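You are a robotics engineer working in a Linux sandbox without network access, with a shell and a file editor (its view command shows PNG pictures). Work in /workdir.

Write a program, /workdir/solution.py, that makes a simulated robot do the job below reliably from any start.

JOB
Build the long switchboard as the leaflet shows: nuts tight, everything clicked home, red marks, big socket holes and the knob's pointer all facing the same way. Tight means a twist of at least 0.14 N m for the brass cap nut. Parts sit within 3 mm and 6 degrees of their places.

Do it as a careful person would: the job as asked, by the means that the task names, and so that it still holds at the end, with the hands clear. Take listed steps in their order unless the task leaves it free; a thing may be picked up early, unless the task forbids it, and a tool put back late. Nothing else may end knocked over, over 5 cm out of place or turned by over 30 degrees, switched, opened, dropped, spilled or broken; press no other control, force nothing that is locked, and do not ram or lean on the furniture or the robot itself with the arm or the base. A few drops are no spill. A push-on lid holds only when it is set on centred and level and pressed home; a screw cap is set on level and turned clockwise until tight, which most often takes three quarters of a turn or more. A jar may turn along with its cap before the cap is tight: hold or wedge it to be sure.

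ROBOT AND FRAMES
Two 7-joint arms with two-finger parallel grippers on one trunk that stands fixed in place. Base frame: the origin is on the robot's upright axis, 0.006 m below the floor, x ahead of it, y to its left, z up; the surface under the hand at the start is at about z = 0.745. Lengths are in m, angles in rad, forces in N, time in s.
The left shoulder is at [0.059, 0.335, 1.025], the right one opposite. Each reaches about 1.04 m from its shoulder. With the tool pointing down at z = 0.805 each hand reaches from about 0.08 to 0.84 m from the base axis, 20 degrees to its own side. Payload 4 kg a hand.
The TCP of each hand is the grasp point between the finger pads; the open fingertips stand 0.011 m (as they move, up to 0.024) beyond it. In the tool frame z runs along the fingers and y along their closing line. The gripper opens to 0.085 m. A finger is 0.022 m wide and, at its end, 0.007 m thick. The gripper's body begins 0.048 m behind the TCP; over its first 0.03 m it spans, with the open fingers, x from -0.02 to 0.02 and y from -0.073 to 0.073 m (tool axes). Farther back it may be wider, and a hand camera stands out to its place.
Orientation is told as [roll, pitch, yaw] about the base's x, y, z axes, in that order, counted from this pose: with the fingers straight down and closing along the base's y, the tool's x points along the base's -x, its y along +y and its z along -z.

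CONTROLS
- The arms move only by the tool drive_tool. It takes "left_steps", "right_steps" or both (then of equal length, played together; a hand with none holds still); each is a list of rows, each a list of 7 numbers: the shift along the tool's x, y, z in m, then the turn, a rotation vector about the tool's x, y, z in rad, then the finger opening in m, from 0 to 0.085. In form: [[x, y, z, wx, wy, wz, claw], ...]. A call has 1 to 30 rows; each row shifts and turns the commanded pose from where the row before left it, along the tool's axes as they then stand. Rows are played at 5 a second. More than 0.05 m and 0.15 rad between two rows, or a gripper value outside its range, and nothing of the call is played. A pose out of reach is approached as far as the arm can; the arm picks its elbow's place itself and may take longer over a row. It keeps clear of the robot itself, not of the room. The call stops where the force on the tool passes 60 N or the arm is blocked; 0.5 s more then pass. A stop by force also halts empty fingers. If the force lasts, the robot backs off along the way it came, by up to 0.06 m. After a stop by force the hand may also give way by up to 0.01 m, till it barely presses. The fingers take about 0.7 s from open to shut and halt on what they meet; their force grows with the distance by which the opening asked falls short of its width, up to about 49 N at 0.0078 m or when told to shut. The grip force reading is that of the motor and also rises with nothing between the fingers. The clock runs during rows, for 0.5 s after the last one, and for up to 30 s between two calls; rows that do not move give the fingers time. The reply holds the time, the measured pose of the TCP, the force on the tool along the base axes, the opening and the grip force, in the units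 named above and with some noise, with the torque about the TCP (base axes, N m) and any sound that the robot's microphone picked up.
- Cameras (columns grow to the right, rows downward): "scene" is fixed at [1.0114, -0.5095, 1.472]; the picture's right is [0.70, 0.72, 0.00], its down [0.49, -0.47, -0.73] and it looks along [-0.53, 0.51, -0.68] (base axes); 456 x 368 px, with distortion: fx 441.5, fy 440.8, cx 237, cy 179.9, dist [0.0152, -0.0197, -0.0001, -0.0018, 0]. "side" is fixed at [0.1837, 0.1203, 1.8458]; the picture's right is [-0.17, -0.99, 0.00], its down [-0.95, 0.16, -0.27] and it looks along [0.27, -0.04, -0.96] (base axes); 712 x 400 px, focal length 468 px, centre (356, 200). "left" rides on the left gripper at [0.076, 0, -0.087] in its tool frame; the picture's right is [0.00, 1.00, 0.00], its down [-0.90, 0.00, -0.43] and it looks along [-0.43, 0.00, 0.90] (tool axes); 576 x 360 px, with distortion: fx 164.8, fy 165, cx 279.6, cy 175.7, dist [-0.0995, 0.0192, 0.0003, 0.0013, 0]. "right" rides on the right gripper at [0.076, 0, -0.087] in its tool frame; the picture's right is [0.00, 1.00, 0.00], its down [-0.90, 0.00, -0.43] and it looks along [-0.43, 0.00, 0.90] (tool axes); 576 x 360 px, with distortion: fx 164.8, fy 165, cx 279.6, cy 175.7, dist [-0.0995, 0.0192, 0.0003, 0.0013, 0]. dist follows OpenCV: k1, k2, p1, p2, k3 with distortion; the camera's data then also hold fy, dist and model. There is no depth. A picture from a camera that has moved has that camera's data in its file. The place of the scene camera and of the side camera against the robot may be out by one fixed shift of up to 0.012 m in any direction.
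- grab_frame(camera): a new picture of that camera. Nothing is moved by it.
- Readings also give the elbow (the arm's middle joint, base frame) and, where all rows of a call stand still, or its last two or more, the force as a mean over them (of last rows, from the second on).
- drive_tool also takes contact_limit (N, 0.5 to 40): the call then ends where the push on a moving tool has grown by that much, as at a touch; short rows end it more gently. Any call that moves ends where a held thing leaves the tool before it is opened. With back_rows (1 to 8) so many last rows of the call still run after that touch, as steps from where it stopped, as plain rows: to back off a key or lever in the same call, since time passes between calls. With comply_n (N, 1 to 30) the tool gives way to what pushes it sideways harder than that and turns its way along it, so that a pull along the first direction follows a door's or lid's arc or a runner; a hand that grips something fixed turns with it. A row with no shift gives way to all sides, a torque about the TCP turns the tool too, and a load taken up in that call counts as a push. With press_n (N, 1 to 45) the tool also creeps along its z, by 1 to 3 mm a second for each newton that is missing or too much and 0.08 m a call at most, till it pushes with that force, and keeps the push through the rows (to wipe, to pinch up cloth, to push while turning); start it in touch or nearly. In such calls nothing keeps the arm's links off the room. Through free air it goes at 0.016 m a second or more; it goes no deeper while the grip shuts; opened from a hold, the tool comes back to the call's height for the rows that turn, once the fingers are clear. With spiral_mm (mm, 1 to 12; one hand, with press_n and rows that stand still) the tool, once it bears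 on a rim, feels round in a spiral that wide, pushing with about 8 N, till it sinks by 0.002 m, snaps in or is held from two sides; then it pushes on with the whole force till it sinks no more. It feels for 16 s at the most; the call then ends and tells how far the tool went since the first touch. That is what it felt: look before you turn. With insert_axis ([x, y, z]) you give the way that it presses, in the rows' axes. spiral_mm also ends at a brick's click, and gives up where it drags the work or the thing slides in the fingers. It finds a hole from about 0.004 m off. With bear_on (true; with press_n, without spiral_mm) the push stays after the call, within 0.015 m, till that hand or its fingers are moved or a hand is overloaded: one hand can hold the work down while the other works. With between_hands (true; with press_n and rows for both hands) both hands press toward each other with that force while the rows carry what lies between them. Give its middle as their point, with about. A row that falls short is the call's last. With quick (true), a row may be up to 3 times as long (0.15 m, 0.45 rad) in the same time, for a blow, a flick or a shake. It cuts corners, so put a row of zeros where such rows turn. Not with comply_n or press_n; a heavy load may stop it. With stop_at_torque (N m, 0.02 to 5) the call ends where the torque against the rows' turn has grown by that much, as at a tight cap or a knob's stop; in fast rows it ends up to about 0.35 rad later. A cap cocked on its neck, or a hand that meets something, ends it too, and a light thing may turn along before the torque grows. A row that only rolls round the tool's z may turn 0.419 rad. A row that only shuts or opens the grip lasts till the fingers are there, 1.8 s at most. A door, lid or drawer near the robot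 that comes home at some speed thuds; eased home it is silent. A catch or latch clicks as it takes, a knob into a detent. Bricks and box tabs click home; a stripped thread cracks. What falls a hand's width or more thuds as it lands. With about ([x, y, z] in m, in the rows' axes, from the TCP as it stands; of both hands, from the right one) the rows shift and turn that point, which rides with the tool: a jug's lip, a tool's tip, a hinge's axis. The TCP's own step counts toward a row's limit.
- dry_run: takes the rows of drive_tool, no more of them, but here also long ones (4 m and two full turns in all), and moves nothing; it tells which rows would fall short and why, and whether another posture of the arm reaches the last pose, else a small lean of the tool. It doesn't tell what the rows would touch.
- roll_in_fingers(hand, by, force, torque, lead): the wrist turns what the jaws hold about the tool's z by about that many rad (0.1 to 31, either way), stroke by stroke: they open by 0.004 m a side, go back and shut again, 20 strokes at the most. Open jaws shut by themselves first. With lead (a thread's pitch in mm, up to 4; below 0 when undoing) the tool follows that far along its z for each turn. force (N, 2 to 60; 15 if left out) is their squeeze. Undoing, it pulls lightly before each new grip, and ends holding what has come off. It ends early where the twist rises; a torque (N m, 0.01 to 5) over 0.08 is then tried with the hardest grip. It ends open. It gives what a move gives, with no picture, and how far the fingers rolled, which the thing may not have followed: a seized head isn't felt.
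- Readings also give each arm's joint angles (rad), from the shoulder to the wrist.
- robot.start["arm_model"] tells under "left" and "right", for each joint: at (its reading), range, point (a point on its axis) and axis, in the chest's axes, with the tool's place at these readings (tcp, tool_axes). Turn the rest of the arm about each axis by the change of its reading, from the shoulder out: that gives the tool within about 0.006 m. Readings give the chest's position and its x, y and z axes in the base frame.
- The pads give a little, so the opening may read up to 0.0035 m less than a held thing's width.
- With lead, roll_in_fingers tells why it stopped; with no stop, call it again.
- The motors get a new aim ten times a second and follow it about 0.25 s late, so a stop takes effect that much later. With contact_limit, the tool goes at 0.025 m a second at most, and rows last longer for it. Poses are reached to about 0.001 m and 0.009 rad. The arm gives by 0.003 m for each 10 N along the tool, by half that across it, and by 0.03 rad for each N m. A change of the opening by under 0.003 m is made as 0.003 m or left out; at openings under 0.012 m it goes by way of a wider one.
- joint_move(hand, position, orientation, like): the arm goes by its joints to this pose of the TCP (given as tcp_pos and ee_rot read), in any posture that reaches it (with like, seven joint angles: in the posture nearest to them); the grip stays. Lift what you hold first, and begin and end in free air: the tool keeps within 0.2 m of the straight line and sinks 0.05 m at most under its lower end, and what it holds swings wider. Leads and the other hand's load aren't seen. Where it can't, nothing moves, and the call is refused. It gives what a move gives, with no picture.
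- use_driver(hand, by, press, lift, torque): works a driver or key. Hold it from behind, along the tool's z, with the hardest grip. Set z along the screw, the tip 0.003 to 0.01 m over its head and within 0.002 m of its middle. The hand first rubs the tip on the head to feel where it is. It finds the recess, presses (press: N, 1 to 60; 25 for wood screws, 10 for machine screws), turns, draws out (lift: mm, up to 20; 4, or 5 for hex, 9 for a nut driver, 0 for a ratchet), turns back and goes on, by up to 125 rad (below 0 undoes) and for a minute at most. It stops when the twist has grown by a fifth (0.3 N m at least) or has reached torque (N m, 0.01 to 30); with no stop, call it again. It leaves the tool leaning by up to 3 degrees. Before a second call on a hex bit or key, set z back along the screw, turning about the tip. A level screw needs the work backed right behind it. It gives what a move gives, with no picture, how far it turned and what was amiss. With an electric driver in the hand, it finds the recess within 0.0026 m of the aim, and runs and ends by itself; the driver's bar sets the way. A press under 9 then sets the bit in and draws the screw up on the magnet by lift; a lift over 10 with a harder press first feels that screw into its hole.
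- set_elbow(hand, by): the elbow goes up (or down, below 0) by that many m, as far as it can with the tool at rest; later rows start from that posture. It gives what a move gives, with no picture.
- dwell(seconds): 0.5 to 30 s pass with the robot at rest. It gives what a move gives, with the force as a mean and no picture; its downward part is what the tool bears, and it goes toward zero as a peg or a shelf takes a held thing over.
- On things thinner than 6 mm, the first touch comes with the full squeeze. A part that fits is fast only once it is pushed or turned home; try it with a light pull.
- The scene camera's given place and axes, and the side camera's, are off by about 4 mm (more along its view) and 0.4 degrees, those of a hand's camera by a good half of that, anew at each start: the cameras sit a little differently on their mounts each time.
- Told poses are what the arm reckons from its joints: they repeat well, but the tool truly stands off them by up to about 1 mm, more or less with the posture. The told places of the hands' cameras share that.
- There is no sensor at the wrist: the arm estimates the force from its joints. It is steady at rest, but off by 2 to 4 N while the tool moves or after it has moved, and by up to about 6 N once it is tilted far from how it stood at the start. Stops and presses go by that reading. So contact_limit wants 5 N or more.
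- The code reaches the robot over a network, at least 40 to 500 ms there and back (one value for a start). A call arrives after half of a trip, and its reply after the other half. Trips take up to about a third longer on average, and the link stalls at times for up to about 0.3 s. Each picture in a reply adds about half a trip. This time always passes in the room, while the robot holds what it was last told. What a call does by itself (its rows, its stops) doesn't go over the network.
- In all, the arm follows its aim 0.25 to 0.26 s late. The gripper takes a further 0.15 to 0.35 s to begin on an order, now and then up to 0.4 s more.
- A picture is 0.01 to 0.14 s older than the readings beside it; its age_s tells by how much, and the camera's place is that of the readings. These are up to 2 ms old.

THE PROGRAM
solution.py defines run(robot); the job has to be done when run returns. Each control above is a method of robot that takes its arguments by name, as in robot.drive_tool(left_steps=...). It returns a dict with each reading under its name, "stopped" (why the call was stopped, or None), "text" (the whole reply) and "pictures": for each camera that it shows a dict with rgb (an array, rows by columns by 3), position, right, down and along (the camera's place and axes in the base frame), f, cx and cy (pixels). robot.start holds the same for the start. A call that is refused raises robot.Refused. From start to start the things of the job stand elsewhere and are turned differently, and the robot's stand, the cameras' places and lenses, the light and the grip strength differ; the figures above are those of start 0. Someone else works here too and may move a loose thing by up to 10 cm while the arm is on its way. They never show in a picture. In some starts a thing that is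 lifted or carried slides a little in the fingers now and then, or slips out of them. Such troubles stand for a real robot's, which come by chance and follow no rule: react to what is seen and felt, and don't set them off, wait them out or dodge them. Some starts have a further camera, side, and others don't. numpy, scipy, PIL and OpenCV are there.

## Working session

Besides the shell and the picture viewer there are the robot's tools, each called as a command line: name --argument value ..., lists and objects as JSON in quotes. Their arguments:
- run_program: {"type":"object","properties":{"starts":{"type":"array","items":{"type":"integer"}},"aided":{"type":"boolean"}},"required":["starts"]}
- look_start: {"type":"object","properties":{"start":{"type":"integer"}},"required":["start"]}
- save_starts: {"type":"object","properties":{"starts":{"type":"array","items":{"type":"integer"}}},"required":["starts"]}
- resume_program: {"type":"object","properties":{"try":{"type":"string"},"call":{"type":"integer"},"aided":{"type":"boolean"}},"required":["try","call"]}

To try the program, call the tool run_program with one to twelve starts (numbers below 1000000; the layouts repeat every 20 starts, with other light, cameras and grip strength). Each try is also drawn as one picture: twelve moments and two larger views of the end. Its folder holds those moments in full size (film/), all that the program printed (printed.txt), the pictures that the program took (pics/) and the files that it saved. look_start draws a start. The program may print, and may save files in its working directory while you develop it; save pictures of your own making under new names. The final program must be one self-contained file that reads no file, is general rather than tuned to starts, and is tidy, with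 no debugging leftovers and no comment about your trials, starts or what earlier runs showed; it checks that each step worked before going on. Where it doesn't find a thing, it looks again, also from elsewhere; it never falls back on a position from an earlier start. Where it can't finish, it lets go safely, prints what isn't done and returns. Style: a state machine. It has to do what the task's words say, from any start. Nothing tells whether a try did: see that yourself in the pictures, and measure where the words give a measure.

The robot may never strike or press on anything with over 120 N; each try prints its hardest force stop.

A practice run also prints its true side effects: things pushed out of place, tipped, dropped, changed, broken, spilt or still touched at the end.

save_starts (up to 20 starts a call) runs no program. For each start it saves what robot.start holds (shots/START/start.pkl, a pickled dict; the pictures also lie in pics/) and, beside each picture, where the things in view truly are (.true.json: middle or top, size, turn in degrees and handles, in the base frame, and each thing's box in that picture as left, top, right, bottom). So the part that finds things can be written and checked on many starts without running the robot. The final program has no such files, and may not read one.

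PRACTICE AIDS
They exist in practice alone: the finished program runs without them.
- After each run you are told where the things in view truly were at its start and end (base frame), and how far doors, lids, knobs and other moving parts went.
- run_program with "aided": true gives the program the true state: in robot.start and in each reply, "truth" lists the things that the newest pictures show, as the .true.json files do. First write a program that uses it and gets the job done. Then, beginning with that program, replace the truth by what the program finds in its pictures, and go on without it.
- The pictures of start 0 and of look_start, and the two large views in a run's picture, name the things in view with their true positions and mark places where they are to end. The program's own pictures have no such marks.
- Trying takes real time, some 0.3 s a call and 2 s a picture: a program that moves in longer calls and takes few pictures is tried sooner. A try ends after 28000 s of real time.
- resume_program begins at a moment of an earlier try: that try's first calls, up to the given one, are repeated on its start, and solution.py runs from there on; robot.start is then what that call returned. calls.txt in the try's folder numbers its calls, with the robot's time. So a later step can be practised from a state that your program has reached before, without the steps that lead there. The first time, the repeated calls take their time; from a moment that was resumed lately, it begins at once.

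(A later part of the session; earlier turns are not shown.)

run_program --starts '[200,201,202,203,204,205,206,207,208,209]'

```text
start 200: the program ran to its end; ended at 1547 s after 786 calls; force stops 0; side effects: none; picture: runs/042_start200/film.png
truly, at the start (base frame, m): long cover plate middle [0.468, 0.011, 0.772], turned -85.0 degrees; brass cap nut middle [0.427, -0.356, 0.764], turned -80.0 degrees; brass cap nut middle [0.498, -0.259, 0.764], turned -59.0 degrees; clip-in socket middle [0.596, -0.209, 0.769], turned -85.0 degrees; clip-in socket middle [0.684, -0.248, 0.756], turned -88.0 degrees; clip-in switch middle [0.643, 0.301, 0.757], turned 118.0 degrees; clip-in switch middle [0.634, 0.397, 0.757], turned -106.0 degrees; clip-in switch middle [0.553, 0.297, 0.771], turned -85.0 degrees; clip-in switch middle [0.558, 0.244, 0.771], turned -85.0 degrees; clip-in switch middle [0.38, 0.179, 0.769], turned -159.0 degrees; fuse holder middle [0.42, 0.473, 0.756], turned 136.0 degrees; pilot lamp module middle [0.486, 0.415, 0.769], turned 87.0 degrees; fan speed module middle [0.487, -0.427, 0.768], turned -84.0 degrees; fuse carrier middle [0.367, 0.062, 0.756], turned -160.0 degrees; fan speed knob middle [0.385, -0.267, 0.753], turned 111.0 degrees; long varnished back box middle [0.577, 0.02, 0.786], turned -85.0 degrees
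truly, at the end (base frame, m): long cover plate middle [0.577, 0.019, 0.804], turned -85.0 degrees; brass cap nut middle [0.564, 0.181, 0.812], turned -99.0 degrees; brass cap nut middle [0.591, -0.142, 0.812], turned -128.0 degrees; clip-in socket middle [0.582, -0.037, 0.8], turned -85.0 degrees; clip-in socket middle [0.574, 0.053, 0.8], turned -85.0 degrees; clip-in switch middle [0.579, -0.003, 0.801], turned -85.0 degrees; clip-in switch middle [0.585, -0.071, 0.801], turned -86.0 degrees; clip-in switch middle [0.571, 0.086, 0.801], turned -85.0 degrees; clip-in switch middle [0.577, 0.019, 0.801], turned -85.0 degrees; clip-in switch middle [0.57, 0.109, 0.801], turned -85.0 degrees; fuse holder middle [0.566, 0.153, 0.8], turned 95.0 degrees; pilot lamp module middle [0.568, 0.131, 0.801], turned 95.0 degrees; fan speed module middle [0.587, -0.104, 0.806], turned -85.0 degrees; fuse carrier middle [0.566, 0.153, 0.81], turned 95.0 degrees; fan speed knob middle [0.587, -0.104, 0.819], turned -84.0 degrees; yellow link plug middle [0.559, 0.517, 0.75], turned 104.0 degrees
The switchboard is built.

start 201: the program ran to its end; ended at 1615 s after 867 calls; force stops 0; side effects: none; picture: runs/042_start201/film.png
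truly, at the start (base frame, m): long cover plate middle [0.44, 0.041, 0.768], turned -85.0 degrees; brass cap nut middle [0.412, -0.316, 0.76], turned 81.0 degrees; brass cap nut middle [0.491, -0.239, 0.76], turned -96.0 degrees; clip-in socket middle [0.565, -0.171, 0.765], turned -85.0 degrees; clip-in socket middle [0.665, -0.258, 0.759], turned 28.0 degrees; clip-in switch middle [0.511, 0.423, 0.767], turned -85.0 degrees; clip-in switch middle [0.611, 0.34, 0.754], turned 166.0 degrees; clip-in switch middle [0.523, 0.364, 0.766], turned -165.0 degrees; clip-in switch middle [0.525, 0.267, 0.767], turned -85.0 degrees; clip-in switch middle [0.328, 0.128, 0.754], turned 177.0 degrees; fuse holder middle [0.465, 0.299, 0.764], turned -164.0 degrees; pilot lamp module middle [0.313, 0.394, 0.754], turned 114.0 degrees; fan speed module middle [0.579, -0.318, 0.772], turned -85.0 degrees; fuse carrier middle [0.456, -0.174, 0.76], turned 172.0 degrees; fan speed knob middle [0.672, -0.35, 0.75], turned -30.0 degrees; long varnished back box middle [0.545, 0.051, 0.782], turned -85.0 degrees
truly, at the end (base frame, m): long cover plate middle [0.546, 0.052, 0.799], turned -85.0 degrees; brass cap nut middle [0.53, 0.207, 0.807], turned 178.0 degrees; brass cap nut middle [0.56, -0.105, 0.807], turned -15.0 degrees; clip-in socket middle [0.542, 0.084, 0.795], turned -85.0 degrees; clip-in socket middle [0.551, -0.003, 0.795], turned -85.0 degrees; clip-in switch middle [0.548, 0.03, 0.796], turned -84.0 degrees; clip-in switch middle [0.537, 0.138, 0.796], turned -85.0 degrees; clip-in switch middle [0.554, -0.035, 0.796], turned -85.0 degrees; clip-in switch middle [0.546, 0.052, 0.796], turned -84.0 degrees; clip-in switch middle [0.539, 0.117, 0.796], turned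 -85.0 degrees; fuse holder middle [0.533, 0.182, 0.795], turned -85.0 degrees; pilot lamp module middle [0.535, 0.16, 0.796], turned -84.0 degrees; fan speed module middle [0.557, -0.068, 0.801], turned -85.0 degrees; fuse carrier middle [0.533, 0.182, 0.805], turned 95.0 degrees; fan speed knob middle [0.557, -0.068, 0.813], turned -85.0 degrees; yellow link plug middle [0.558, 0.57, 0.747], turned 115.0 degrees
nut at -163 mm, SET_DOWN: it slipped out of the fingers
switch at -68 mm, PICK: the fingers closed to 0 mm instead of 53 mm
The switchboard is built.

start 202: the program ran to its end; ended at 1345 s after 748 calls; force stops 0; side effects: none; picture: runs/042_start202/film.png
truly, at the start (base frame, m): long cover plate middle [0.442, -0.035, 0.77], turned -86.0 degrees; brass cap nut middle [0.669, -0.278, 0.749], turned 149.0 degrees; brass cap nut middle [0.669, -0.341, 0.749], turned -121.0 degrees; clip-in socket middle [0.571, -0.26, 0.767], turned -86.0 degrees; clip-in socket middle [0.629, -0.436, 0.766], turned 166.0 degrees; clip-in switch middle [0.523, 0.366, 0.768], turned -86.0 degrees; clip-in switch middle [0.625, 0.254, 0.754], turned 82.0 degrees; clip-in switch middle [0.531, 0.257, 0.768], turned -86.0 degrees; clip-in switch middle [0.611, 0.32, 0.754], turned 108.0 degrees; clip-in switch middle [0.508, 0.434, 0.754], turned -12.0 degrees; fuse holder middle [0.347, 0.34, 0.765], turned -65.0 degrees; pilot lamp module middle [0.365, 0.268, 0.766], turned 164.0 degrees; fan speed module middle [0.524, -0.417, 0.771], turned -108.0 degrees; fuse carrier middle [0.359, -0.189, 0.749], turned -79.0 degrees; fan speed knob middle [0.483, -0.318, 0.762], turned -9.0 degrees; long varnished back box middle [0.553, -0.026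, 0.784], turned -86.0 degrees
truly, at the end (base frame, m): long cover plate middle [0.554, -0.026, 0.802], turned -86.0 degrees; brass cap nut middle [0.541, 0.139, 0.81], turned 5.0 degrees; brass cap nut middle [0.567, -0.191, 0.81], turned 27.0 degrees; clip-in socket middle [0.559, -0.083, 0.798], turned -86.0 degrees; clip-in socket middle [0.552, 0.009, 0.798], turned -86.0 degrees; clip-in switch middle [0.561, -0.117, 0.799], turned -86.0 degrees; clip-in switch middle [0.547, 0.066, 0.799], turned -85.0 degrees; clip-in switch middle [0.556, -0.049, 0.799], turned -86.0 degrees; clip-in switch middle [0.549, 0.043, 0.799], turned -85.0 degrees; clip-in switch middle [0.554, -0.026, 0.799], turned -85.0 degrees; fuse holder middle [0.544, 0.111, 0.798], turned -86.0 degrees; pilot lamp module middle [0.545, 0.089, 0.799], turned 94.0 degrees; fan speed module middle [0.564, -0.151, 0.804], turned -85.0 degrees; fuse carrier middle [0.544, 0.111, 0.808], turned -86.0 degrees; fan speed knob middle [0.564, -0.151, 0.817], turned -85.0 degrees; yellow link plug middle [0.499, 0.49, 0.747], turned 83.0 degrees
The switchboard is built.

start 203: the program ran to its end; ended at 1582 s after 819 calls; force stops 0; side effects: none; picture: runs/042_start203/film.png
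truly, at the start (base frame, m): long cover plate middle [0.393, 0.05, 0.771], turned -88.0 degrees; brass cap nut middle [0.302, -0.331, 0.752], turned 56.0 degrees; brass cap nut middle [0.365, -0.303, 0.763], turned -136.0 degrees; clip-in socket middle [0.504, -0.166, 0.768], turned -88.0 degrees; clip-in socket middle [0.587, -0.341, 0.761], turned 104.0 degrees; clip-in switch middle [0.485, 0.421, 0.769], turned -88.0 degrees; clip-in switch middle [0.528, 0.386, 0.768], turned -109.0 degrees; clip-in switch middle [0.578, 0.296, 0.754], turned 27.0 degrees; clip-in switch middle [0.49, 0.267, 0.769], turned -88.0 degrees; clip-in switch middle [0.565, 0.483, 0.756], turned -14.0 degrees; fuse holder middle [0.504, 0.513, 0.755], turned -166.0 degrees; pilot lamp module middle [0.297, 0.22, 0.756], turned 162.0 degrees; fan speed module middle [0.416, -0.368, 0.761], turned -2.0 degrees; fuse carrier middle [0.29, -0.034, 0.752], turned 144.0 degrees; fan speed knob middle [0.421, -0.3, 0.764], turned -63.0 degrees; long varnished back box middle [0.497, 0.053, 0.784], turned -88.0 degrees
truly, at the end (base frame, m): long cover plate middle [0.498, 0.053, 0.801], turned -88.0 degrees; brass cap nut middle [0.492, 0.207, 0.809], turned -155.0 degrees; brass cap nut middle [0.503, -0.102, 0.809], turned -110.0 degrees; clip-in socket middle [0.497, 0.085, 0.797], turned -88.0 degrees; clip-in socket middle [0.5, -0.001, 0.797], turned -89.0 degrees; clip-in switch middle [0.498, 0.053, 0.798], turned -88.0 degrees; clip-in switch middle [0.499, 0.032, 0.798], turned -88.0 degrees; clip-in switch middle [0.501, -0.033, 0.798], turned -88.0 degrees; clip-in switch middle [0.496, 0.117, 0.798], turned -87.0 degrees; clip-in switch middle [0.495, 0.139, 0.798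], turned -88.0 degrees; fuse holder middle [0.494, 0.182, 0.797], turned 92.0 degrees; pilot lamp module middle [0.495, 0.16, 0.798], turned -89.0 degrees; fan speed module middle [0.502, -0.065, 0.803], turned -88.0 degrees; fuse carrier middle [0.494, 0.182, 0.807], turned 92.0 degrees; fan speed knob middle [0.502, -0.065, 0.815], turned -89.0 degrees; yellow link plug middle [0.466, 0.594, 0.75], turned 102.0 degrees
The switchboard is built.

start 204: the program ran to its end; ended at 1469 s after 800 calls; force stops 0; side effects: none; picture: runs/042_start204/film.png
truly, at the start (base frame, m): long cover plate middle [0.455, 0.02, 0.767], turned -94.0 degrees; brass cap nut middle [0.626, -0.321, 0.748], turned -107.0 degrees; brass cap nut middle [0.35, -0.227, 0.748], turned 144.0 degrees; clip-in socket middle [0.546, -0.209, 0.764], turned -94.0 degrees; clip-in socket middle [0.342, -0.293, 0.751], turned -92.0 degrees; clip-in switch middle [0.653, 0.306, 0.752], turned -174.0 degrees; clip-in switch middle [0.662, 0.217, 0.75], turned 148.0 degrees; clip-in switch middle [0.579, 0.283, 0.766], turned -94.0 degrees; clip-in switch middle [0.575, 0.231, 0.766], turned -94.0 degrees; clip-in switch middle [0.443, 0.307, 0.765], turned -168.0 degrees; fuse holder middle [0.503, 0.44, 0.751], turned -79.0 degrees; pilot lamp module middle [0.433, 0.464, 0.752], turned -147.0 degrees; fan speed module middle [0.492, -0.342, 0.769], turned -36.0 degrees; fuse carrier middle [0.353, -0.162, 0.748], turned 172.0 degrees; fan speed knob middle [0.635, -0.235, 0.749], turned -130.0 degrees; long varnished back box middle [0.561, 0.013, 0.781], turned -94.0 degrees
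truly, at the end (base frame, m): long cover plate middle [0.561, 0.012, 0.798], turned -94.0 degrees; brass cap nut middle [0.551, -0.145, 0.806], turned 69.0 degrees; brass cap nut middle [0.572, 0.17, 0.806], turned -65.0 degrees; clip-in socket middle [0.557, -0.042, 0.794], turned -94.0 degrees; clip-in socket middle [0.563, 0.045, 0.794], turned -94.0 degrees; clip-in switch middle [0.566, 0.099, 0.795], turned -94.0 degrees; clip-in switch middle [0.555, -0.075, 0.795], turned -94.0 degrees; clip-in switch middle [0.561, 0.012, 0.795], turned -94.0 degrees; clip-in switch middle [0.565, 0.078, 0.795], turned -94.0 degrees; clip-in switch middle [0.559, -0.01, 0.795], turned -94.0 degrees; fuse holder middle [0.569, 0.143, 0.794], turned -94.0 degrees; pilot lamp module middle [0.568, 0.121, 0.795], turned 86.0 degrees; fan speed module middle [0.553, -0.108, 0.8], turned -94.0 degrees; fuse carrier middle [0.569, 0.143, 0.804], turned -94.0 degrees; fan speed knob middle [0.553, -0.108, 0.812], turned -94.0 degrees; yellow link plug middle [0.514, -0.493, 0.746], turned 90.0 degrees
The switchboard is built.

start 205: the program ran to its end; ended at 1702 s after 883 calls; force stops 0; side effects: none; picture: runs/042_start205/film.png
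truly, at the start (base frame, m): long cover plate middle [0.465, 0.073, 0.775], turned -89.0 degrees; brass cap nut middle [0.671, -0.202, 0.755], turned -59.0 degrees; brass cap nut middle [0.574, -0.231, 0.767], turned 4.0 degrees; clip-in socket middle [0.623, -0.143, 0.771], turned -105.0 degrees; clip-in socket middle [0.628, -0.345, 0.759], turned 102.0 degrees; clip-in switch middle [0.563, 0.446, 0.773], turned -89.0 degrees; clip-in switch middle [0.564, 0.395, 0.773], turned 91.0 degrees; clip-in switch middle [0.645, 0.446, 0.76], turned -151.0 degrees; clip-in switch middle [0.619, 0.348, 0.771], turned -119.0 degrees; clip-in switch middle [0.42, 0.379, 0.771], turned -3.0 degrees; fuse holder middle [0.343, 0.222, 0.759], turned 2.0 degrees; pilot lamp module middle [0.452, 0.53, 0.76], turned 11.0 degrees; fan speed module middle [0.452, -0.324, 0.776], turned -27.0 degrees; fuse carrier middle [0.398, -0.149, 0.767], turned -131.0 degrees; fan speed knob middle [0.381, -0.193, 0.761], turned 83.0 degrees; long varnished back box middle [0.57, 0.076, 0.788], turned -89.0 degrees
truly, at the end (base frame, m): long cover plate middle [0.571, 0.075, 0.805], turned -89.0 degrees; brass cap nut middle [0.574, -0.081, 0.813], turned -28.0 degrees; brass cap nut middle [0.567, 0.231, 0.813], turned 98.0 degrees; clip-in socket middle [0.572, 0.021, 0.801], turned -89.0 degrees; clip-in socket middle [0.57, 0.107, 0.801], turned -89.0 degrees; clip-in switch middle [0.571, 0.053, 0.802], turned -89.0 degrees; clip-in switch middle [0.571, 0.075, 0.802], turned -89.0 degrees; clip-in switch middle [0.57, 0.139, 0.802], turned -89.0 degrees; clip-in switch middle [0.572, -0.012, 0.802], turned -89.0 degrees; clip-in switch middle [0.569, 0.161, 0.802], turned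 -89.0 degrees; fuse holder middle [0.568, 0.204, 0.801], turned 91.0 degrees; pilot lamp module middle [0.569, 0.183, 0.802], turned -89.0 degrees; fan speed module middle [0.573, -0.044, 0.807], turned -89.0 degrees; fuse carrier middle [0.568, 0.204, 0.811], turned -89.0 degrees; fan speed knob middle [0.573, -0.044, 0.819], turned -89.0 degrees; yellow link plug middle [0.555, 0.583, 0.754], turned 118.0 degrees
The switchboard is built.

start 206: the program ran to its end; ended at 2179 s after 942 calls; force stops 0; side effects: none; picture: runs/042_start206/film.png
truly, at the start (base frame, m): long cover plate middle [0.48, 0.078, 0.771], turned -95.0 degrees; brass cap nut middle [0.445, -0.177, 0.763], turned -77.0 degrees; brass cap nut middle [0.486, -0.216, 0.763], turned 172.0 degrees; clip-in socket middle [0.661, -0.08, 0.755], turned -15.0 degrees; clip-in socket middle [0.467, -0.343, 0.762], turned 176.0 degrees; clip-in switch middle [0.611, 0.422, 0.769], turned -169.0 degrees; clip-in switch middle [0.716, 0.408, 0.757], turned 3.0 degrees; clip-in switch middle [0.682, 0.247, 0.757], turned -21.0 degrees; clip-in switch middle [0.687, 0.345, 0.762], turned -78.0 degrees; clip-in switch middle [0.43, 0.313, 0.768], turned 85.0 degrees; fuse holder middle [0.538, 0.526, 0.755], turned -116.0 degrees; pilot lamp module middle [0.452, 0.386, 0.768], turned -4.0 degrees; fan speed module middle [0.645, -0.248, 0.761], turned 12.0 degrees; fuse carrier middle [0.579, -0.39, 0.752], turned 172.0 degrees; fan speed knob middle [0.365, -0.297, 0.759], turned -86.0 degrees; long varnished back box middle [0.586, 0.069, 0.785], turned -95.0 degrees
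truly, at the end (base frame, m): long cover plate middle [0.585, 0.07, 0.802], turned -95.0 degrees; brass cap nut middle [0.599, 0.228, 0.81], turned 28.0 degrees; brass cap nut middle [0.573, -0.087, 0.81], turned -111.0 degrees; clip-in socket middle [0.588, 0.103, 0.798], turned -94.0 degrees; clip-in socket middle [0.581, 0.016, 0.798], turned -95.0 degrees; clip-in switch middle [0.584, 0.049, 0.799], turned -94.0 degrees; clip-in switch middle [0.592, 0.158, 0.799], turned -94.0 degrees; clip-in switch middle [0.585, 0.07, 0.799], turned -94.0 degrees; clip-in switch middle [0.578, -0.017, 0.799], turned -95.0 degrees; clip-in switch middle [0.591, 0.136, 0.799], turned -94.0 degrees; fuse holder middle [0.596, 0.201, 0.798], turned 86.0 degrees; pilot lamp module middle [0.594, 0.179, 0.799], turned -95.0 degrees; fan speed module middle [0.576, -0.049, 0.804], turned -95.0 degrees; fuse carrier middle [0.596, 0.201, 0.808], turned -94.0 degrees; fan speed knob middle [0.576, -0.049, 0.817], turned -95.0 degrees; yellow link plug middle [0.622, -0.459, 0.75], turned 36.0 degrees
holder at -135 mm, PICK: the fingers closed to 0 mm instead of 53 mm
carrier at -135 mm, SET_DOWN: it slipped out of the fingers
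The switchboard is built.

start 207: the program ran to its end; ended at 2005 s after 879 calls; force stops 0; side effects: none; picture: runs/042_start207/film.png
truly, at the start (base frame, m): long cover plate middle [0.516, 0.003, 0.768], turned -84.0 degrees; brass cap nut middle [0.484, -0.327, 0.759], turned 103.0 degrees; brass cap nut middle [0.453, -0.354, 0.748], turned 19.0 degrees; clip-in socket middle [0.651, -0.213, 0.765], turned -84.0 degrees; clip-in socket middle [0.742, -0.233, 0.751], turned 29.0 degrees; clip-in switch middle [0.582, 0.4, 0.766], turned -84.0 degrees; clip-in switch middle [0.675, 0.411, 0.752], turned 39.0 degrees; clip-in switch middle [0.594, 0.293, 0.766], turned -84.0 degrees; clip-in switch middle [0.697, 0.252, 0.75], turned -171.0 degrees; clip-in switch middle [0.416, 0.075, 0.752], turned 154.0 degrees; fuse holder middle [0.622, 0.48, 0.751], turned -121.0 degrees; pilot lamp module middle [0.436, 0.405, 0.765], turned -98.0 degrees; fan speed module middle [0.727, -0.421, 0.762], turned 87.0 degrees; fuse carrier middle [0.413, 0.005, 0.748], turned 20.0 degrees; fan speed knob middle [0.613, -0.402, 0.76], turned 116.0 degrees; long varnished back box middle [0.625, 0.016, 0.782], turned -84.0 degrees
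truly, at the end (base frame, m): long cover plate middle [0.626, 0.015, 0.799], turned -83.0 degrees; brass cap nut middle [0.607, 0.177, 0.807], turned 84.0 degrees; brass cap nut middle [0.644, -0.146, 0.807], turned -15.0 degrees; clip-in socket middle [0.622, 0.049, 0.795], turned -83.0 degrees; clip-in socket middle [0.632, -0.041, 0.795], turned -83.0 degrees; clip-in switch middle [0.628, -0.007, 0.797], turned -83.0 degrees; clip-in switch middle [0.616, 0.105, 0.797], turned -84.0 degrees; clip-in switch middle [0.626, 0.015, 0.797], turned -83.0 degrees; clip-in switch middle [0.636, -0.074, 0.797], turned -84.0 degrees; clip-in switch middle [0.618, 0.083, 0.797], turned -84.0 degrees; fuse holder middle [0.61, 0.15, 0.795], turned 96.0 degrees; pilot lamp module middle [0.613, 0.127, 0.797], turned 97.0 degrees; fan speed module middle [0.64, -0.108, 0.801], turned -83.0 degrees; fuse carrier middle [0.61, 0.15, 0.806], turned 96.0 degrees; fan speed knob middle [0.64, -0.108, 0.814], turned -80.0 degrees; yellow link plug middle [0.554, 0.603, 0.746], turned 88.0 degrees
nut at -163 mm, PICK: the fingers closed to 0 mm instead of 19 mm
The switchboard is built.

start 208: the program ran to its end; ended at 1808 s after 975 calls; force stops 0; side effects: none; picture: runs/042_start208/film.png
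truly, at the start (base frame, m): long cover plate middle [0.614, -0.009, 0.763], turned -83.0 degrees; brass cap nut middle [0.675, -0.379, 0.755], turned -179.0 degrees; brass cap nut middle [0.697, -0.324, 0.755], turned 43.0 degrees; clip-in socket middle [0.746, -0.218, 0.761], turned -83.0 degrees; clip-in socket middle [0.853, -0.356, 0.747], turned 60.0 degrees; clip-in switch middle [0.765, 0.315, 0.749], turned 96.0 degrees; clip-in switch middle [0.682, 0.324, 0.762], turned 97.0 degrees; clip-in switch middle [0.75, 0.237, 0.76], turned 137.0 degrees; clip-in switch middle [0.763, 0.386, 0.749], turned -177.0 degrees; clip-in switch middle [0.481, 0.417, 0.746], turned -100.0 degrees; fuse holder middle [0.499, 0.206, 0.747], turned -2.0 degrees; pilot lamp module middle [0.617, 0.298, 0.761], turned 25.0 degrees; fan speed module middle [0.763, -0.365, 0.767], turned -83.0 degrees; fuse carrier middle [0.708, -0.43, 0.744], turned -39.0 degrees; fan speed knob middle [0.591, -0.388, 0.756], turned -84.0 degrees; switchboard kit board middle [0.661, -0.003, 0.752], turned -83.0 degrees
truly, at the end (base frame, m): long cover plate middle [0.72, 0.003, 0.794], turned -83.0 degrees; brass cap nut middle [0.702, 0.159, 0.802], turned -159.0 degrees; brass cap nut middle [0.738, -0.154, 0.802], turned 10.0 degrees; clip-in socket middle [0.716, 0.035, 0.79], turned -83.0 degrees; clip-in socket middle [0.726, -0.052, 0.79], turned -83.0 degrees; clip-in switch middle [0.72, 0.003, 0.791], turned -83.0 degrees; clip-in switch middle [0.71, 0.089, 0.791], turned -83.0 degrees; clip-in switch middle [0.722, -0.019, 0.791], turned -83.0 degrees; clip-in switch middle [0.712, 0.067, 0.791], turned -83.0 degrees; clip-in switch middle [0.73, -0.084, 0.791], turned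 -83.0 degrees; fuse holder middle [0.704, 0.132, 0.79], turned -83.0 degrees; pilot lamp module middle [0.707, 0.111, 0.791], turned 97.0 degrees; fan speed module middle [0.734, -0.117, 0.796], turned -83.0 degrees; fuse carrier middle [0.704, 0.132, 0.8], turned -83.0 degrees; fan speed knob middle [0.734, -0.117, 0.808], turned -85.0 degrees; yellow link plug middle [0.696, 0.575, 0.742], turned 138.0 degrees
The switchboard is built.

start 209: the program ran to its end; ended at 1817 s after 849 calls; force stops 0; side effects: none; picture: runs/042_start209/film.png
truly, at the start (base frame, m): long cover plate middle [0.371, 0.102, 0.763], turned -85.0 degrees; brass cap nut middle [0.394, -0.148, 0.755], turned 42.0 degrees; brass cap nut middle [0.565, -0.302, 0.755], turned 37.0 degrees; clip-in socket middle [0.503, -0.118, 0.76], turned -85.0 degrees; clip-in socket middle [0.598, -0.184, 0.747], turned -153.0 degrees; clip-in switch middle [0.541, 0.503, 0.748], turned 166.0 degrees; clip-in switch middle [0.577, 0.373, 0.748], turned 177.0 degrees; clip-in switch middle [0.45, 0.443, 0.762], turned -106.0 degrees; clip-in switch middle [0.46, 0.339, 0.762], turned -85.0 degrees; clip-in switch middle [0.43, 0.554, 0.748], turned 52.0 degrees; fuse holder middle [0.288, 0.369, 0.759], turned -62.0 degrees; pilot lamp module middle [0.26, 0.253, 0.748], turned 180.0 degrees; fan speed module middle [0.374, -0.301, 0.765], turned 9.0 degrees; fuse carrier middle [0.291, -0.125, 0.743], turned -153.0 degrees; fan speed knob middle [0.44, -0.176, 0.756], turned -72.0 degrees; long varnished back box middle [0.481, 0.113, 0.778], turned -85.0 degrees
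truly, at the end (base frame, m): long cover plate middle [0.482, 0.113, 0.795], turned -84.0 degrees; brass cap nut middle [0.466, 0.275, 0.803], turned -69.0 degrees; brass cap nut middle [0.498, -0.051, 0.803], turned -112.0 degrees; clip-in socket middle [0.488, 0.056, 0.791], turned -84.0 degrees; clip-in socket middle [0.479, 0.147, 0.791], turned -84.0 degrees; clip-in switch middle [0.473, 0.203, 0.793], turned -84.0 degrees; clip-in switch middle [0.491, 0.022, 0.793], turned -84.0 degrees; clip-in switch middle [0.485, 0.09, 0.793], turned -84.0 degrees; clip-in switch middle [0.476, 0.181, 0.793], turned -85.0 degrees; clip-in switch middle [0.482, 0.113, 0.793], turned -84.0 degrees; fuse holder middle [0.469, 0.248, 0.791], turned 96.0 degrees; pilot lamp module middle [0.471, 0.226, 0.793], turned -84.0 degrees; fan speed module middle [0.495, -0.012, 0.798], turned -84.0 degrees; fuse carrier middle [0.469, 0.248, 0.802], turned -85.0 degrees; fan speed knob middle [0.495, -0.012, 0.81], turned -84.0 degrees; yellow link plug middle [0.432, 0.613, 0.741], turned 131.0 degrees
lamp at -112 mm, PICK: the fingers closed to 0 mm instead of 55 mm
The switchboard is built.
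```

run_program --starts '[210,211,212,213,214,215,216,217,218,219]'

```text
start 210: the program ran to its end; ended at 1804 s after 941 calls; force stops 0; side effects: none; picture: runs/043_start210/film.png
truly, at the start (base frame, m): long cover plate middle [0.609, 0.005, 0.761], turned -84.0 degrees; brass cap nut middle [0.614, -0.32, 0.753], turned -50.0 degrees; brass cap nut middle [0.543, -0.364, 0.741], turned -165.0 degrees; clip-in socket middle [0.739, -0.21, 0.758], turned -84.0 degrees; clip-in socket middle [0.841, -0.346, 0.745], turned 35.0 degrees; clip-in switch middle [0.772, 0.363, 0.754], turned 95.0 degrees; clip-in switch middle [0.683, 0.364, 0.759], turned 99.0 degrees; clip-in switch middle [0.775, 0.225, 0.746], turned -158.0 degrees; clip-in switch middle [0.692, 0.271, 0.759], turned -105.0 degrees; clip-in switch middle [0.581, 0.327, 0.759], turned -41.0 degrees; fuse holder middle [0.671, 0.472, 0.745], turned -11.0 degrees; pilot lamp module middle [0.754, 0.445, 0.746], turned 76.0 degrees; fan speed module middle [0.753, -0.36, 0.764], turned -84.0 degrees; fuse carrier middle [0.515, -0.009, 0.741], turned 158.0 degrees; fan speed knob middle [0.653, -0.399, 0.754], turned 71.0 degrees; yellow link plug middle [0.669, 0.609, 0.739], turned 165.0 degrees
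truly, at the end (base frame, m): long cover plate middle [0.717, 0.015, 0.792], turned -84.0 degrees; brass cap nut middle [0.733, -0.145, 0.8], turned -124.0 degrees; brass cap nut middle [0.702, 0.174, 0.8], turned 114.0 degrees; clip-in socket middle [0.714, 0.048, 0.788], turned -84.0 degrees; clip-in socket middle [0.722, -0.04, 0.788], turned -84.0 degrees; clip-in switch middle [0.726, -0.073, 0.789], turned -84.0 degrees; clip-in switch middle [0.708, 0.103, 0.789], turned -84.0 degrees; clip-in switch middle [0.719, -0.007, 0.789], turned -84.0 degrees; clip-in switch middle [0.717, 0.015, 0.789], turned -84.0 degrees; clip-in switch middle [0.71, 0.081, 0.789], turned -84.0 degrees; fuse holder middle [0.704, 0.147, 0.788], turned -84.0 degrees; pilot lamp module middle [0.706, 0.125, 0.789], turned -84.0 degrees; fan speed module middle [0.729, -0.106, 0.794], turned -84.0 degrees; fuse carrier middle [0.704, 0.147, 0.798], turned -84.0 degrees; fan speed knob middle [0.729, -0.106, 0.807], turned -83.0 degrees; yellow link plug middle [0.673, 0.569, 0.739], turned 137.0 degrees
The switchboard is built.

start 211: the program ran to its end; ended at 1576 s after 833 calls; force stops 0; side effects: none; picture: runs/043_start211/film.png
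truly, at the start (base frame, m): long cover plate middle [0.579, 0.08, 0.767], turned -86.0 degrees; brass cap nut middle [0.764, -0.179, 0.759], turned 160.0 degrees; brass cap nut middle [0.657, -0.217, 0.759], turned -179.0 degrees; clip-in socket middle [0.701, -0.139, 0.765], turned -86.0 degrees; clip-in socket middle [0.545, -0.305, 0.763], turned 29.0 degrees; clip-in switch middle [0.662, 0.466, 0.766], turned -86.0 degrees; clip-in switch middle [0.669, 0.313, 0.766], turned -25.0 degrees; clip-in switch middle [0.666, 0.392, 0.766], turned 98.0 degrees; clip-in switch middle [0.751, 0.451, 0.75], turned 30.0 degrees; clip-in switch middle [0.496, 0.228, 0.764], turned 24.0 degrees; fuse holder middle [0.46, 0.433, 0.751], turned 53.0 degrees; pilot lamp module middle [0.538, 0.526, 0.753], turned 2.0 degrees; fan speed module middle [0.626, -0.301, 0.769], turned 39.0 degrees; fuse carrier middle [0.513, -0.049, 0.759], turned 134.0 degrees; fan speed knob middle [0.615, -0.186, 0.76], turned -175.0 degrees; switchboard kit board middle [0.627, 0.083, 0.755], turned -86.0 degrees
truly, at the end (base frame, m): long cover plate middle [0.686, 0.086, 0.798], turned -87.0 degrees; brass cap nut middle [0.677, 0.246, 0.806], turned 14.0 degrees; brass cap nut middle [0.696, -0.073, 0.806], turned -17.0 degrees; clip-in socket middle [0.69, 0.031, 0.794], turned -87.0 degrees; clip-in socket middle [0.684, 0.119, 0.794], turned -87.0 degrees; clip-in switch middle [0.686, 0.086, 0.796], turned -87.0 degrees; clip-in switch middle [0.688, 0.064, 0.796], turned -86.0 degrees; clip-in switch middle [0.682, 0.152, 0.796], turned -86.0 degrees; clip-in switch middle [0.692, -0.002, 0.796], turned -87.0 degrees; clip-in switch middle [0.681, 0.174, 0.796], turned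 -86.0 degrees; fuse holder middle [0.678, 0.218, 0.794], turned -86.0 degrees; pilot lamp module middle [0.679, 0.196, 0.796], turned -86.0 degrees; fan speed module middle [0.694, -0.036, 0.801], turned -87.0 degrees; fuse carrier middle [0.678, 0.218, 0.805], turned -86.0 degrees; fan speed knob middle [0.694, -0.036, 0.813], turned -85.0 degrees; yellow link plug middle [0.721, 0.658, 0.746], turned 127.0 degrees
The switchboard is built.

start 212: the program ran to its end; ended at 1791 s after 904 calls; force stops 0; side effects: none; picture: runs/043_start212/film.png
truly, at the start (base frame, m): long cover plate middle [0.448, 0.068, 0.775], turned -91.0 degrees; brass cap nut middle [0.345, -0.298, 0.757], turned -81.0 degrees; brass cap nut middle [0.344, -0.175, 0.755], turned -70.0 degrees; clip-in socket middle [0.55, -0.159, 0.772], turned -91.0 degrees; clip-in socket middle [0.393, -0.235, 0.77], turned -95.0 degrees; clip-in switch middle [0.57, 0.439, 0.772], turned 12.0 degrees; clip-in switch middle [0.646, 0.426, 0.76], turned -74.0 degrees; clip-in switch middle [0.561, 0.338, 0.774], turned -91.0 degrees; clip-in switch middle [0.65, 0.345, 0.76], turned -21.0 degrees; clip-in switch middle [0.351, 0.305, 0.758], turned 66.0 degrees; fuse holder middle [0.557, 0.515, 0.759], turned 80.0 degrees; pilot lamp module middle [0.422, 0.383, 0.772], turned -10.0 degrees; fan speed module middle [0.63, -0.29, 0.77], turned 1.0 degrees; fuse carrier middle [0.543, -0.375, 0.755], turned -40.0 degrees; fan speed knob middle [0.437, -0.312, 0.768], turned 152.0 degrees; long varnished back box middle [0.555, 0.066, 0.789], turned -91.0 degrees
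truly, at the end (base frame, m): long cover plate middle [0.555, 0.066, 0.806], turned -91.0 degrees; brass cap nut middle [0.559, 0.225, 0.814], turned 180.0 degrees; brass cap nut middle [0.551, -0.092, 0.814], turned 109.0 degrees; clip-in socket middle [0.554, 0.011, 0.802], turned -91.0 degrees; clip-in socket middle [0.555, 0.099, 0.802], turned -91.0 degrees; clip-in switch middle [0.554, 0.044, 0.803], turned -91.0 degrees; clip-in switch middle [0.557, 0.153, 0.803], turned -91.0 degrees; clip-in switch middle [0.555, 0.066, 0.803], turned -91.0 degrees; clip-in switch middle [0.556, 0.131, 0.803], turned -91.0 degrees; clip-in switch middle [0.553, -0.022, 0.803], turned -91.0 degrees; fuse holder middle [0.557, 0.197, 0.802], turned -91.0 degrees; pilot lamp module middle [0.557, 0.175, 0.803], turned -91.0 degrees; fan speed module middle [0.552, -0.055, 0.808], turned -91.0 degrees; fuse carrier middle [0.557, 0.197, 0.812], turned 89.0 degrees; fan speed knob middle [0.552, -0.055, 0.82], turned -91.0 degrees; yellow link plug middle [0.554, -0.467, 0.754], turned 67.0 degrees
switch at -90 mm, PICK: the fingers met something on their way in
The switchboard is built.

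start 213: the program ran to its end; ended at 1571 s after 773 calls; force stops 0; side effects: none; picture: runs/043_start213/film.png
truly, at the start (base frame, m): long cover plate middle [0.468, -0.116, 0.775], turned -97.0 degrees; brass cap nut middle [0.624, -0.455, 0.757], turned 12.0 degrees; brass cap nut middle [0.48, -0.394, 0.767], turned 67.0 degrees; clip-in socket middle [0.547, -0.349, 0.772], turned -97.0 degrees; clip-in socket middle [0.328, -0.478, 0.759], turned 77.0 degrees; clip-in switch middle [0.716, 0.224, 0.76], turned -93.0 degrees; clip-in switch middle [0.611, 0.19, 0.774], turned 83.0 degrees; clip-in switch middle [0.605, 0.138, 0.774], turned -97.0 degrees; clip-in switch middle [0.677, 0.06, 0.76], turned 12.0 degrees; clip-in switch middle [0.56, 0.313, 0.76], turned -82.0 degrees; fuse holder middle [0.459, 0.334, 0.759], turned -61.0 degrees; pilot lamp module middle [0.397, 0.128, 0.758], turned 17.0 degrees; fan speed module middle [0.621, -0.397, 0.765], turned -98.0 degrees; fuse carrier middle [0.351, -0.204, 0.756], turned -28.0 degrees; fan speed knob middle [0.434, -0.486, 0.768], turned 111.0 degrees; long varnished back box middle [0.573, -0.129, 0.789], turned -97.0 degrees
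truly, at the end (base frame, m): long cover plate middle [0.573, -0.129, 0.805], turned -97.0 degrees; brass cap nut middle [0.592, 0.026, 0.813], turned 126.0 degrees; brass cap nut middle [0.555, -0.285, 0.813], turned -42.0 degrees; clip-in socket middle [0.566, -0.183, 0.801], turned -97.0 degrees; clip-in socket middle [0.577, -0.096, 0.801], turned -97.0 degrees; clip-in switch middle [0.581, -0.064, 0.803], turned -97.0 degrees; clip-in switch middle [0.562, -0.215, 0.803], turned -97.0 degrees; clip-in switch middle [0.57, -0.15, 0.803], turned -97.0 degrees; clip-in switch middle [0.573, -0.129, 0.803], turned -97.0 degrees; clip-in switch middle [0.583, -0.042, 0.803], turned -97.0 degrees; fuse holder middle [0.588, 0.001, 0.801], turned -97.0 degrees; pilot lamp module middle [0.586, -0.021, 0.803], turned 83.0 degrees; fan speed module middle [0.558, -0.247, 0.808], turned -97.0 degrees; fuse carrier middle [0.588, 0.001, 0.811], turned -97.0 degrees; fan speed knob middle [0.558, -0.247, 0.82], turned -97.0 degrees; yellow link plug middle [0.481, -0.658, 0.754], turned 34.0 degrees
The switchboard is built.

start 214: the program ran to its end; ended at 1698 s after 898 calls; force stops 0; side effects: none; picture: runs/043_start214/film.png
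truly, at the start (base frame, m): long cover plate middle [0.357, 0.071, 0.763], turned -86.0 degrees; brass cap nut middle [0.291, -0.229, 0.744], turned -134.0 degrees; brass cap nut middle [0.428, -0.288, 0.755], turned -109.0 degrees; clip-in socket middle [0.478, -0.144, 0.76], turned -86.0 degrees; clip-in socket middle [0.34, -0.338, 0.758], turned 161.0 degrees; clip-in switch middle [0.555, 0.37, 0.748], turned 2.0 degrees; clip-in switch middle [0.471, 0.454, 0.76], turned 7.0 degrees; clip-in switch middle [0.527, 0.478, 0.748], turned 125.0 degrees; clip-in switch middle [0.533, 0.165, 0.748], turned 167.0 degrees; clip-in switch middle [0.23, 0.283, 0.746], turned -166.0 degrees; fuse holder middle [0.292, 0.505, 0.747], turned -142.0 degrees; pilot lamp module middle [0.392, 0.543, 0.748], turned -10.0 degrees; fan speed module middle [0.548, -0.342, 0.757], turned 10.0 degrees; fuse carrier middle [0.28, -0.119, 0.749], turned -120.0 degrees; fan speed knob middle [0.481, -0.231, 0.756], turned -131.0 degrees; long varnished back box middle [0.463, 0.078, 0.777], turned -86.0 degrees
truly, at the end (base frame, m): long cover plate middle [0.463, 0.079, 0.793], turned -86.0 degrees; brass cap nut middle [0.452, 0.235, 0.801], turned 142.0 degrees; brass cap nut middle [0.475, -0.079, 0.801], turned -146.0 degrees; clip-in socket middle [0.467, 0.024, 0.79], turned -86.0 degrees; clip-in socket middle [0.461, 0.111, 0.79], turned -86.0 degrees; clip-in switch middle [0.469, -0.008, 0.791], turned -86.0 degrees; clip-in switch middle [0.457, 0.166, 0.791], turned -86.0 degrees; clip-in switch middle [0.458, 0.144, 0.791], turned -86.0 degrees; clip-in switch middle [0.463, 0.079, 0.791], turned -86.0 degrees; clip-in switch middle [0.464, 0.057, 0.791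], turned -86.0 degrees; fuse holder middle [0.454, 0.209, 0.79], turned -86.0 degrees; pilot lamp module middle [0.455, 0.187, 0.791], turned -86.0 degrees; fan speed module middle [0.471, -0.041, 0.796], turned -86.0 degrees; fuse carrier middle [0.454, 0.209, 0.8], turned -86.0 degrees; fan speed knob middle [0.471, -0.041, 0.808], turned -85.0 degrees; yellow link plug middle [0.457, 0.619, 0.742], turned 97.0 degrees
The switchboard is built.

start 215: the program ran to its end; ended at 2125 s after 991 calls; force stops 0; side effects: none; picture: runs/043_start215/film.png
truly, at the start (base frame, m): long cover plate middle [0.483, -0.044, 0.763], turned -93.0 degrees; brass cap nut middle [0.364, -0.347, 0.743], turned 1.0 degrees; brass cap nut middle [0.577, -0.353, 0.755], turned -73.0 degrees; clip-in socket middle [0.584, -0.283, 0.76], turned -93.0 degrees; clip-in socket middle [0.374, -0.409, 0.752], turned 90.0 degrees; clip-in switch middle [0.707, 0.279, 0.745], turned -20.0 degrees; clip-in switch middle [0.61, 0.289, 0.762], turned 87.0 degrees; clip-in switch middle [0.683, 0.208, 0.748], turned 175.0 degrees; clip-in switch middle [0.608, 0.23, 0.762], turned 66.0 degrees; clip-in switch middle [0.503, 0.24, 0.762], turned 149.0 degrees; fuse holder middle [0.437, 0.32, 0.758], turned -125.0 degrees; pilot lamp module middle [0.435, 0.236, 0.76], turned 23.0 degrees; fan speed module middle [0.641, -0.448, 0.765], turned 9.0 degrees; fuse carrier middle [0.555, -0.497, 0.743], turned 54.0 degrees; fan speed knob middle [0.664, -0.35, 0.744], turned 95.0 degrees; yellow link plug middle [0.611, -0.53, 0.741], turned 119.0 degrees
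truly, at the end (base frame, m): long cover plate middle [0.597, -0.049, 0.795], turned -93.0 degrees; brass cap nut middle [0.603, 0.116, 0.804], turned 62.0 degrees; brass cap nut middle [0.589, -0.214, 0.804], turned 97.0 degrees; clip-in socket middle [0.598, -0.015, 0.791], turned -93.0 degrees; clip-in socket middle [0.594, -0.106, 0.791], turned -93.0 degrees; clip-in switch middle [0.592, -0.141, 0.793], turned -93.0 degrees; clip-in switch middle [0.601, 0.042, 0.793], turned -93.0 degrees; clip-in switch middle [0.597, -0.049, 0.793], turned -93.0 degrees; clip-in switch middle [0.595, -0.072, 0.793], turned -92.0 degrees; clip-in switch middle [0.6, 0.02, 0.793], turned -92.0 degrees; fuse holder middle [0.603, 0.088, 0.791], turned 87.0 degrees; pilot lamp module middle [0.602, 0.065, 0.793], turned -92.0 degrees; fan speed module middle [0.591, -0.175, 0.798], turned -93.0 degrees; fuse carrier middle [0.603, 0.088, 0.802], turned 87.0 degrees; fan speed knob middle [0.591, -0.175, 0.811], turned -91.0 degrees; yellow link plug middle [0.589, -0.577, 0.741], turned 103.0 degrees
nut at +163 mm, PICK: it slipped out of the fingers
nut at -163 mm, PICK: it slipped out of the fingers
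socket at +56 mm, ALIGN: it slipped out of the fingers
The switchboard is built.

start 216: the program ran to its end; ended at 1593 s after 742 calls; force stops 0; side effects: none; picture: runs/043_start216/film.png
truly, at the start (base frame, m): long cover plate middle [0.394, -0.014, 0.772], turned -92.0 degrees; brass cap nut middle [0.317, -0.402, 0.764], turned 45.0 degrees; brass cap nut middle [0.454, -0.433, 0.753], turned 174.0 degrees; clip-in socket middle [0.492, -0.238, 0.769], turned -92.0 degrees; clip-in socket middle [0.42, -0.361, 0.768], turned -154.0 degrees; clip-in switch middle [0.599, 0.317, 0.758], turned -177.0 degrees; clip-in switch middle [0.509, 0.301, 0.771], turned 88.0 degrees; clip-in switch middle [0.507, 0.249, 0.771], turned -92.0 degrees; clip-in switch middle [0.548, 0.214, 0.77], turned -88.0 degrees; clip-in switch middle [0.369, 0.222, 0.77], turned -31.0 degrees; fuse holder middle [0.39, 0.447, 0.756], turned -36.0 degrees; pilot lamp module middle [0.464, 0.453, 0.758], turned -82.0 degrees; fan speed module middle [0.584, -0.28, 0.762], turned -66.0 degrees; fuse carrier middle [0.331, -0.225, 0.764], turned 115.0 degrees; fan speed knob middle [0.546, -0.404, 0.765], turned 33.0 degrees; long varnished back box middle [0.499, -0.018, 0.786], turned -92.0 degrees
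truly, at the end (base frame, m): long cover plate middle [0.5, -0.018, 0.802], turned -92.0 degrees; brass cap nut middle [0.505, 0.137, 0.81], turned -63.0 degrees; brass cap nut middle [0.495, -0.173, 0.81], turned 99.0 degrees; clip-in socket middle [0.498, -0.072, 0.799], turned -92.0 degrees; clip-in socket middle [0.501, 0.015, 0.799], turned -92.0 degrees; clip-in switch middle [0.502, 0.068, 0.8], turned -91.0 degrees; clip-in switch middle [0.5, -0.018, 0.8], turned -92.0 degrees; clip-in switch middle [0.502, 0.047, 0.8], turned -92.0 degrees; clip-in switch middle [0.499, -0.039, 0.8], turned -92.0 degrees; clip-in switch middle [0.497, -0.104, 0.8], turned -92.0 degrees; fuse holder middle [0.504, 0.111, 0.799], turned -92.0 degrees; pilot lamp module middle [0.503, 0.09, 0.8], turned 88.0 degrees; fan speed module middle [0.496, -0.136, 0.805], turned -92.0 degrees; fuse carrier middle [0.504, 0.111, 0.808], turned -92.0 degrees; fan speed knob middle [0.496, -0.136, 0.817], turned -93.0 degrees; yellow link plug middle [0.506, 0.529, 0.751], turned 135.0 degrees
The switchboard is built.

start 217: the program ran to its end; ended at 1785 s after 978 calls; force stops 0; side effects: none; picture: runs/043_start217/film.png
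truly, at the start (base frame, m): long cover plate middle [0.468, -0.098, 0.77], turned -94.0 degrees; brass cap nut middle [0.473, -0.519, 0.75], turned 110.0 degrees; brass cap nut middle [0.394, -0.409, 0.762], turned 53.0 degrees; clip-in socket middle [0.559, -0.328, 0.767], turned -94.0 degrees; clip-in socket middle [0.446, -0.335, 0.765], turned -29.0 degrees; clip-in switch middle [0.59, 0.131, 0.768], turned 52.0 degrees; clip-in switch middle [0.679, 0.261, 0.755], turned 120.0 degrees; clip-in switch middle [0.673, 0.186, 0.755], turned 41.0 degrees; clip-in switch middle [0.652, -0.102, 0.755], turned -149.0 degrees; clip-in switch middle [0.485, 0.328, 0.755], turned 81.0 degrees; fuse holder middle [0.405, 0.34, 0.753], turned -161.0 degrees; pilot lamp module middle [0.599, 0.333, 0.755], turned -63.0 degrees; fan speed module middle [0.55, -0.475, 0.773], turned -94.0 degrees; fuse carrier middle [0.586, -0.542, 0.75], turned 58.0 degrees; fan speed knob middle [0.655, -0.35, 0.751], turned -83.0 degrees; long varnished back box middle [0.574, -0.105, 0.784], turned -94.0 degrees
truly, at the end (base frame, m): long cover plate middle [0.574, -0.105, 0.8], turned -94.0 degrees; brass cap nut middle [0.584, 0.052, 0.808], turned 28.0 degrees; brass cap nut middle [0.564, -0.263, 0.808], turned -154.0 degrees; clip-in socket middle [0.576, -0.072, 0.797], turned -94.0 degrees; clip-in socket middle [0.57, -0.159, 0.797], turned -94.0 degrees; clip-in switch middle [0.573, -0.127, 0.798], turned -94.0 degrees; clip-in switch middle [0.574, -0.105, 0.798], turned -94.0 degrees; clip-in switch middle [0.58, -0.018, 0.798], turned -94.0 degrees; clip-in switch middle [0.568, -0.192, 0.798], turned -94.0 degrees; clip-in switch middle [0.579, -0.039, 0.798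], turned -94.0 degrees; fuse holder middle [0.583, 0.026, 0.797], turned -94.0 degrees; pilot lamp module middle [0.582, 0.004, 0.798], turned -93.0 degrees; fan speed module middle [0.566, -0.225, 0.803], turned -94.0 degrees; fuse carrier middle [0.583, 0.026, 0.807], turned -93.0 degrees; fan speed knob middle [0.566, -0.225, 0.815], turned -94.0 degrees; yellow link plug middle [0.564, -0.608, 0.749], turned 33.0 degrees
nut at +163 mm, ALIGN: it slipped out of the fingers
nut at -163 mm, PICK: the fingers closed to 0 mm instead of 18 mm
nut at -163 mm, PICK: the fingers closed to 0 mm instead of 18 mm
nut at -163 mm, PICK: the fingers closed to 0 mm instead of 18 mm
switch at +90 mm, PICK: it slipped out of the fingers
The switchboard is built.

start 218: the program ran to its end; ended at 1566 s after 825 calls; force stops 0; side effects: none; picture: runs/043_start218/film.png
truly, at the start (base frame, m): long cover plate middle [0.371, -0.024, 0.766], turned -89.0 degrees; brass cap nut middle [0.55, -0.272, 0.747], turned -4.0 degrees; brass cap nut middle [0.533, -0.32, 0.758], turned -77.0 degrees; clip-in socket middle [0.478, -0.242, 0.763], turned -89.0 degrees; clip-in socket middle [0.406, -0.419, 0.761], turned -35.0 degrees; clip-in switch middle [0.472, 0.346, 0.764], turned -89.0 degrees; clip-in switch middle [0.569, 0.329, 0.751], turned 73.0 degrees; clip-in switch middle [0.534, 0.256, 0.763], turned 85.0 degrees; clip-in switch middle [0.473, 0.192, 0.764], turned -89.0 degrees; clip-in switch middle [0.327, 0.28, 0.763], turned 86.0 degrees; fuse holder middle [0.464, 0.447, 0.75], turned 180.0 degrees; pilot lamp module middle [0.407, 0.431, 0.751], turned -148.0 degrees; fan speed module middle [0.574, -0.432, 0.756], turned -176.0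 degrees; fuse carrier middle [0.304, -0.081, 0.758], turned -177.0 degrees; fan speed knob middle [0.52, -0.359, 0.759], turned 22.0 degrees; long varnished back box middle [0.476, -0.023, 0.779], turned -89.0 degrees
truly, at the end (base frame, m): long cover plate middle [0.477, -0.022, 0.796], turned -89.0 degrees; brass cap nut middle [0.475, 0.133, 0.804], turned -93.0 degrees; brass cap nut middle [0.478, -0.178, 0.804], turned -120.0 degrees; clip-in socket middle [0.476, 0.01, 0.792], turned -89.0 degrees; clip-in socket middle [0.477, -0.076, 0.792], turned -89.0 degrees; clip-in switch middle [0.477, -0.022, 0.793], turned -89.0 degrees; clip-in switch middle [0.476, 0.064, 0.793], turned -89.0 degrees; clip-in switch middle [0.477, -0.043, 0.793], turned -89.0 degrees; clip-in switch middle [0.476, 0.043, 0.793], turned -89.0 degrees; clip-in switch middle [0.478, -0.108, 0.793], turned -90.0 degrees; fuse holder middle [0.475, 0.107, 0.792], turned 90.0 degrees; pilot lamp module middle [0.476, 0.086, 0.793], turned 91.0 degrees; fan speed module middle [0.478, -0.14, 0.798], turned -89.0 degrees; fuse carrier middle [0.475, 0.107, 0.802], turned 90.0 degrees; fan speed knob middle [0.478, -0.14, 0.81], turned -88.0 degrees; yellow link plug middle [0.512, 0.519, 0.745], turned 91.0 degrees
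fan at +124 mm, ALIGN: it slipped out of the fingers
The switchboard is built.

start 219: the program ran to its end; ended at 1807 s after 958 calls; force stops 0; side effects: none; picture: runs/043_start219/film.png
truly, at the start (base frame, m): long cover plate middle [0.481, -0.033, 0.769], turned -86.0 degrees; brass cap nut middle [0.406, -0.29, 0.749], turned 14.0 degrees; brass cap nut middle [0.493, -0.408, 0.761], turned 98.0 degrees; clip-in socket middle [0.607, -0.253, 0.766], turned -86.0 degrees; clip-in socket middle [0.612, -0.328, 0.766], turned 94.0 degrees; clip-in switch middle [0.563, 0.278, 0.763], turned -174.0 degrees; clip-in switch middle [0.663, 0.311, 0.754], turned 36.0 degrees; clip-in switch middle [0.661, 0.177, 0.751], turned 4.0 degrees; clip-in switch middle [0.573, 0.199, 0.768], turned -86.0 degrees; clip-in switch middle [0.639, 0.438, 0.754], turned -121.0 degrees; fuse holder middle [0.374, 0.172, 0.759], turned 74.0 degrees; pilot lamp module middle [0.472, 0.423, 0.752], turned 94.0 degrees; fan speed module middle [0.695, -0.283, 0.765], turned -134.0 degrees; fuse carrier middle [0.416, -0.086, 0.761], turned -75.0 degrees; fan speed knob middle [0.495, -0.321, 0.762], turned -12.0 degrees; yellow link plug middle [0.543, 0.506, 0.747], turned 119.0 degrees
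truly, at the end (base frame, m): long cover plate middle [0.592, -0.026, 0.8], turned -86.0 degrees; brass cap nut middle [0.603, -0.186, 0.809], turned 28.0 degrees; brass cap nut middle [0.579, 0.136, 0.809], turned 162.0 degrees; clip-in socket middle [0.589, 0.008, 0.797], turned -86.0 degrees; clip-in socket middle [0.596, -0.081, 0.797], turned -86.0 degrees; clip-in switch middle [0.593, -0.048, 0.798], turned -86.0 degrees; clip-in switch middle [0.585, 0.064, 0.798], turned -85.0 degrees; clip-in switch middle [0.592, -0.026, 0.798], turned -86.0 degrees; clip-in switch middle [0.587, 0.041, 0.798], turned -85.0 degrees; clip-in switch middle [0.598, -0.115, 0.798], turned -86.0 degrees; fuse holder middle [0.582, 0.108, 0.797], turned 94.0 degrees; pilot lamp module middle [0.583, 0.086, 0.798], turned -86.0 degrees; fan speed module middle [0.601, -0.148, 0.803], turned -86.0 degrees; fuse carrier middle [0.582, 0.108, 0.807], turned -86.0 degrees; fan speed knob middle [0.601, -0.148, 0.816], turned -87.0 degrees; yellow link plug middle [0.543, 0.506, 0.747], turned 119.0 degrees
The switchboard is built.
```

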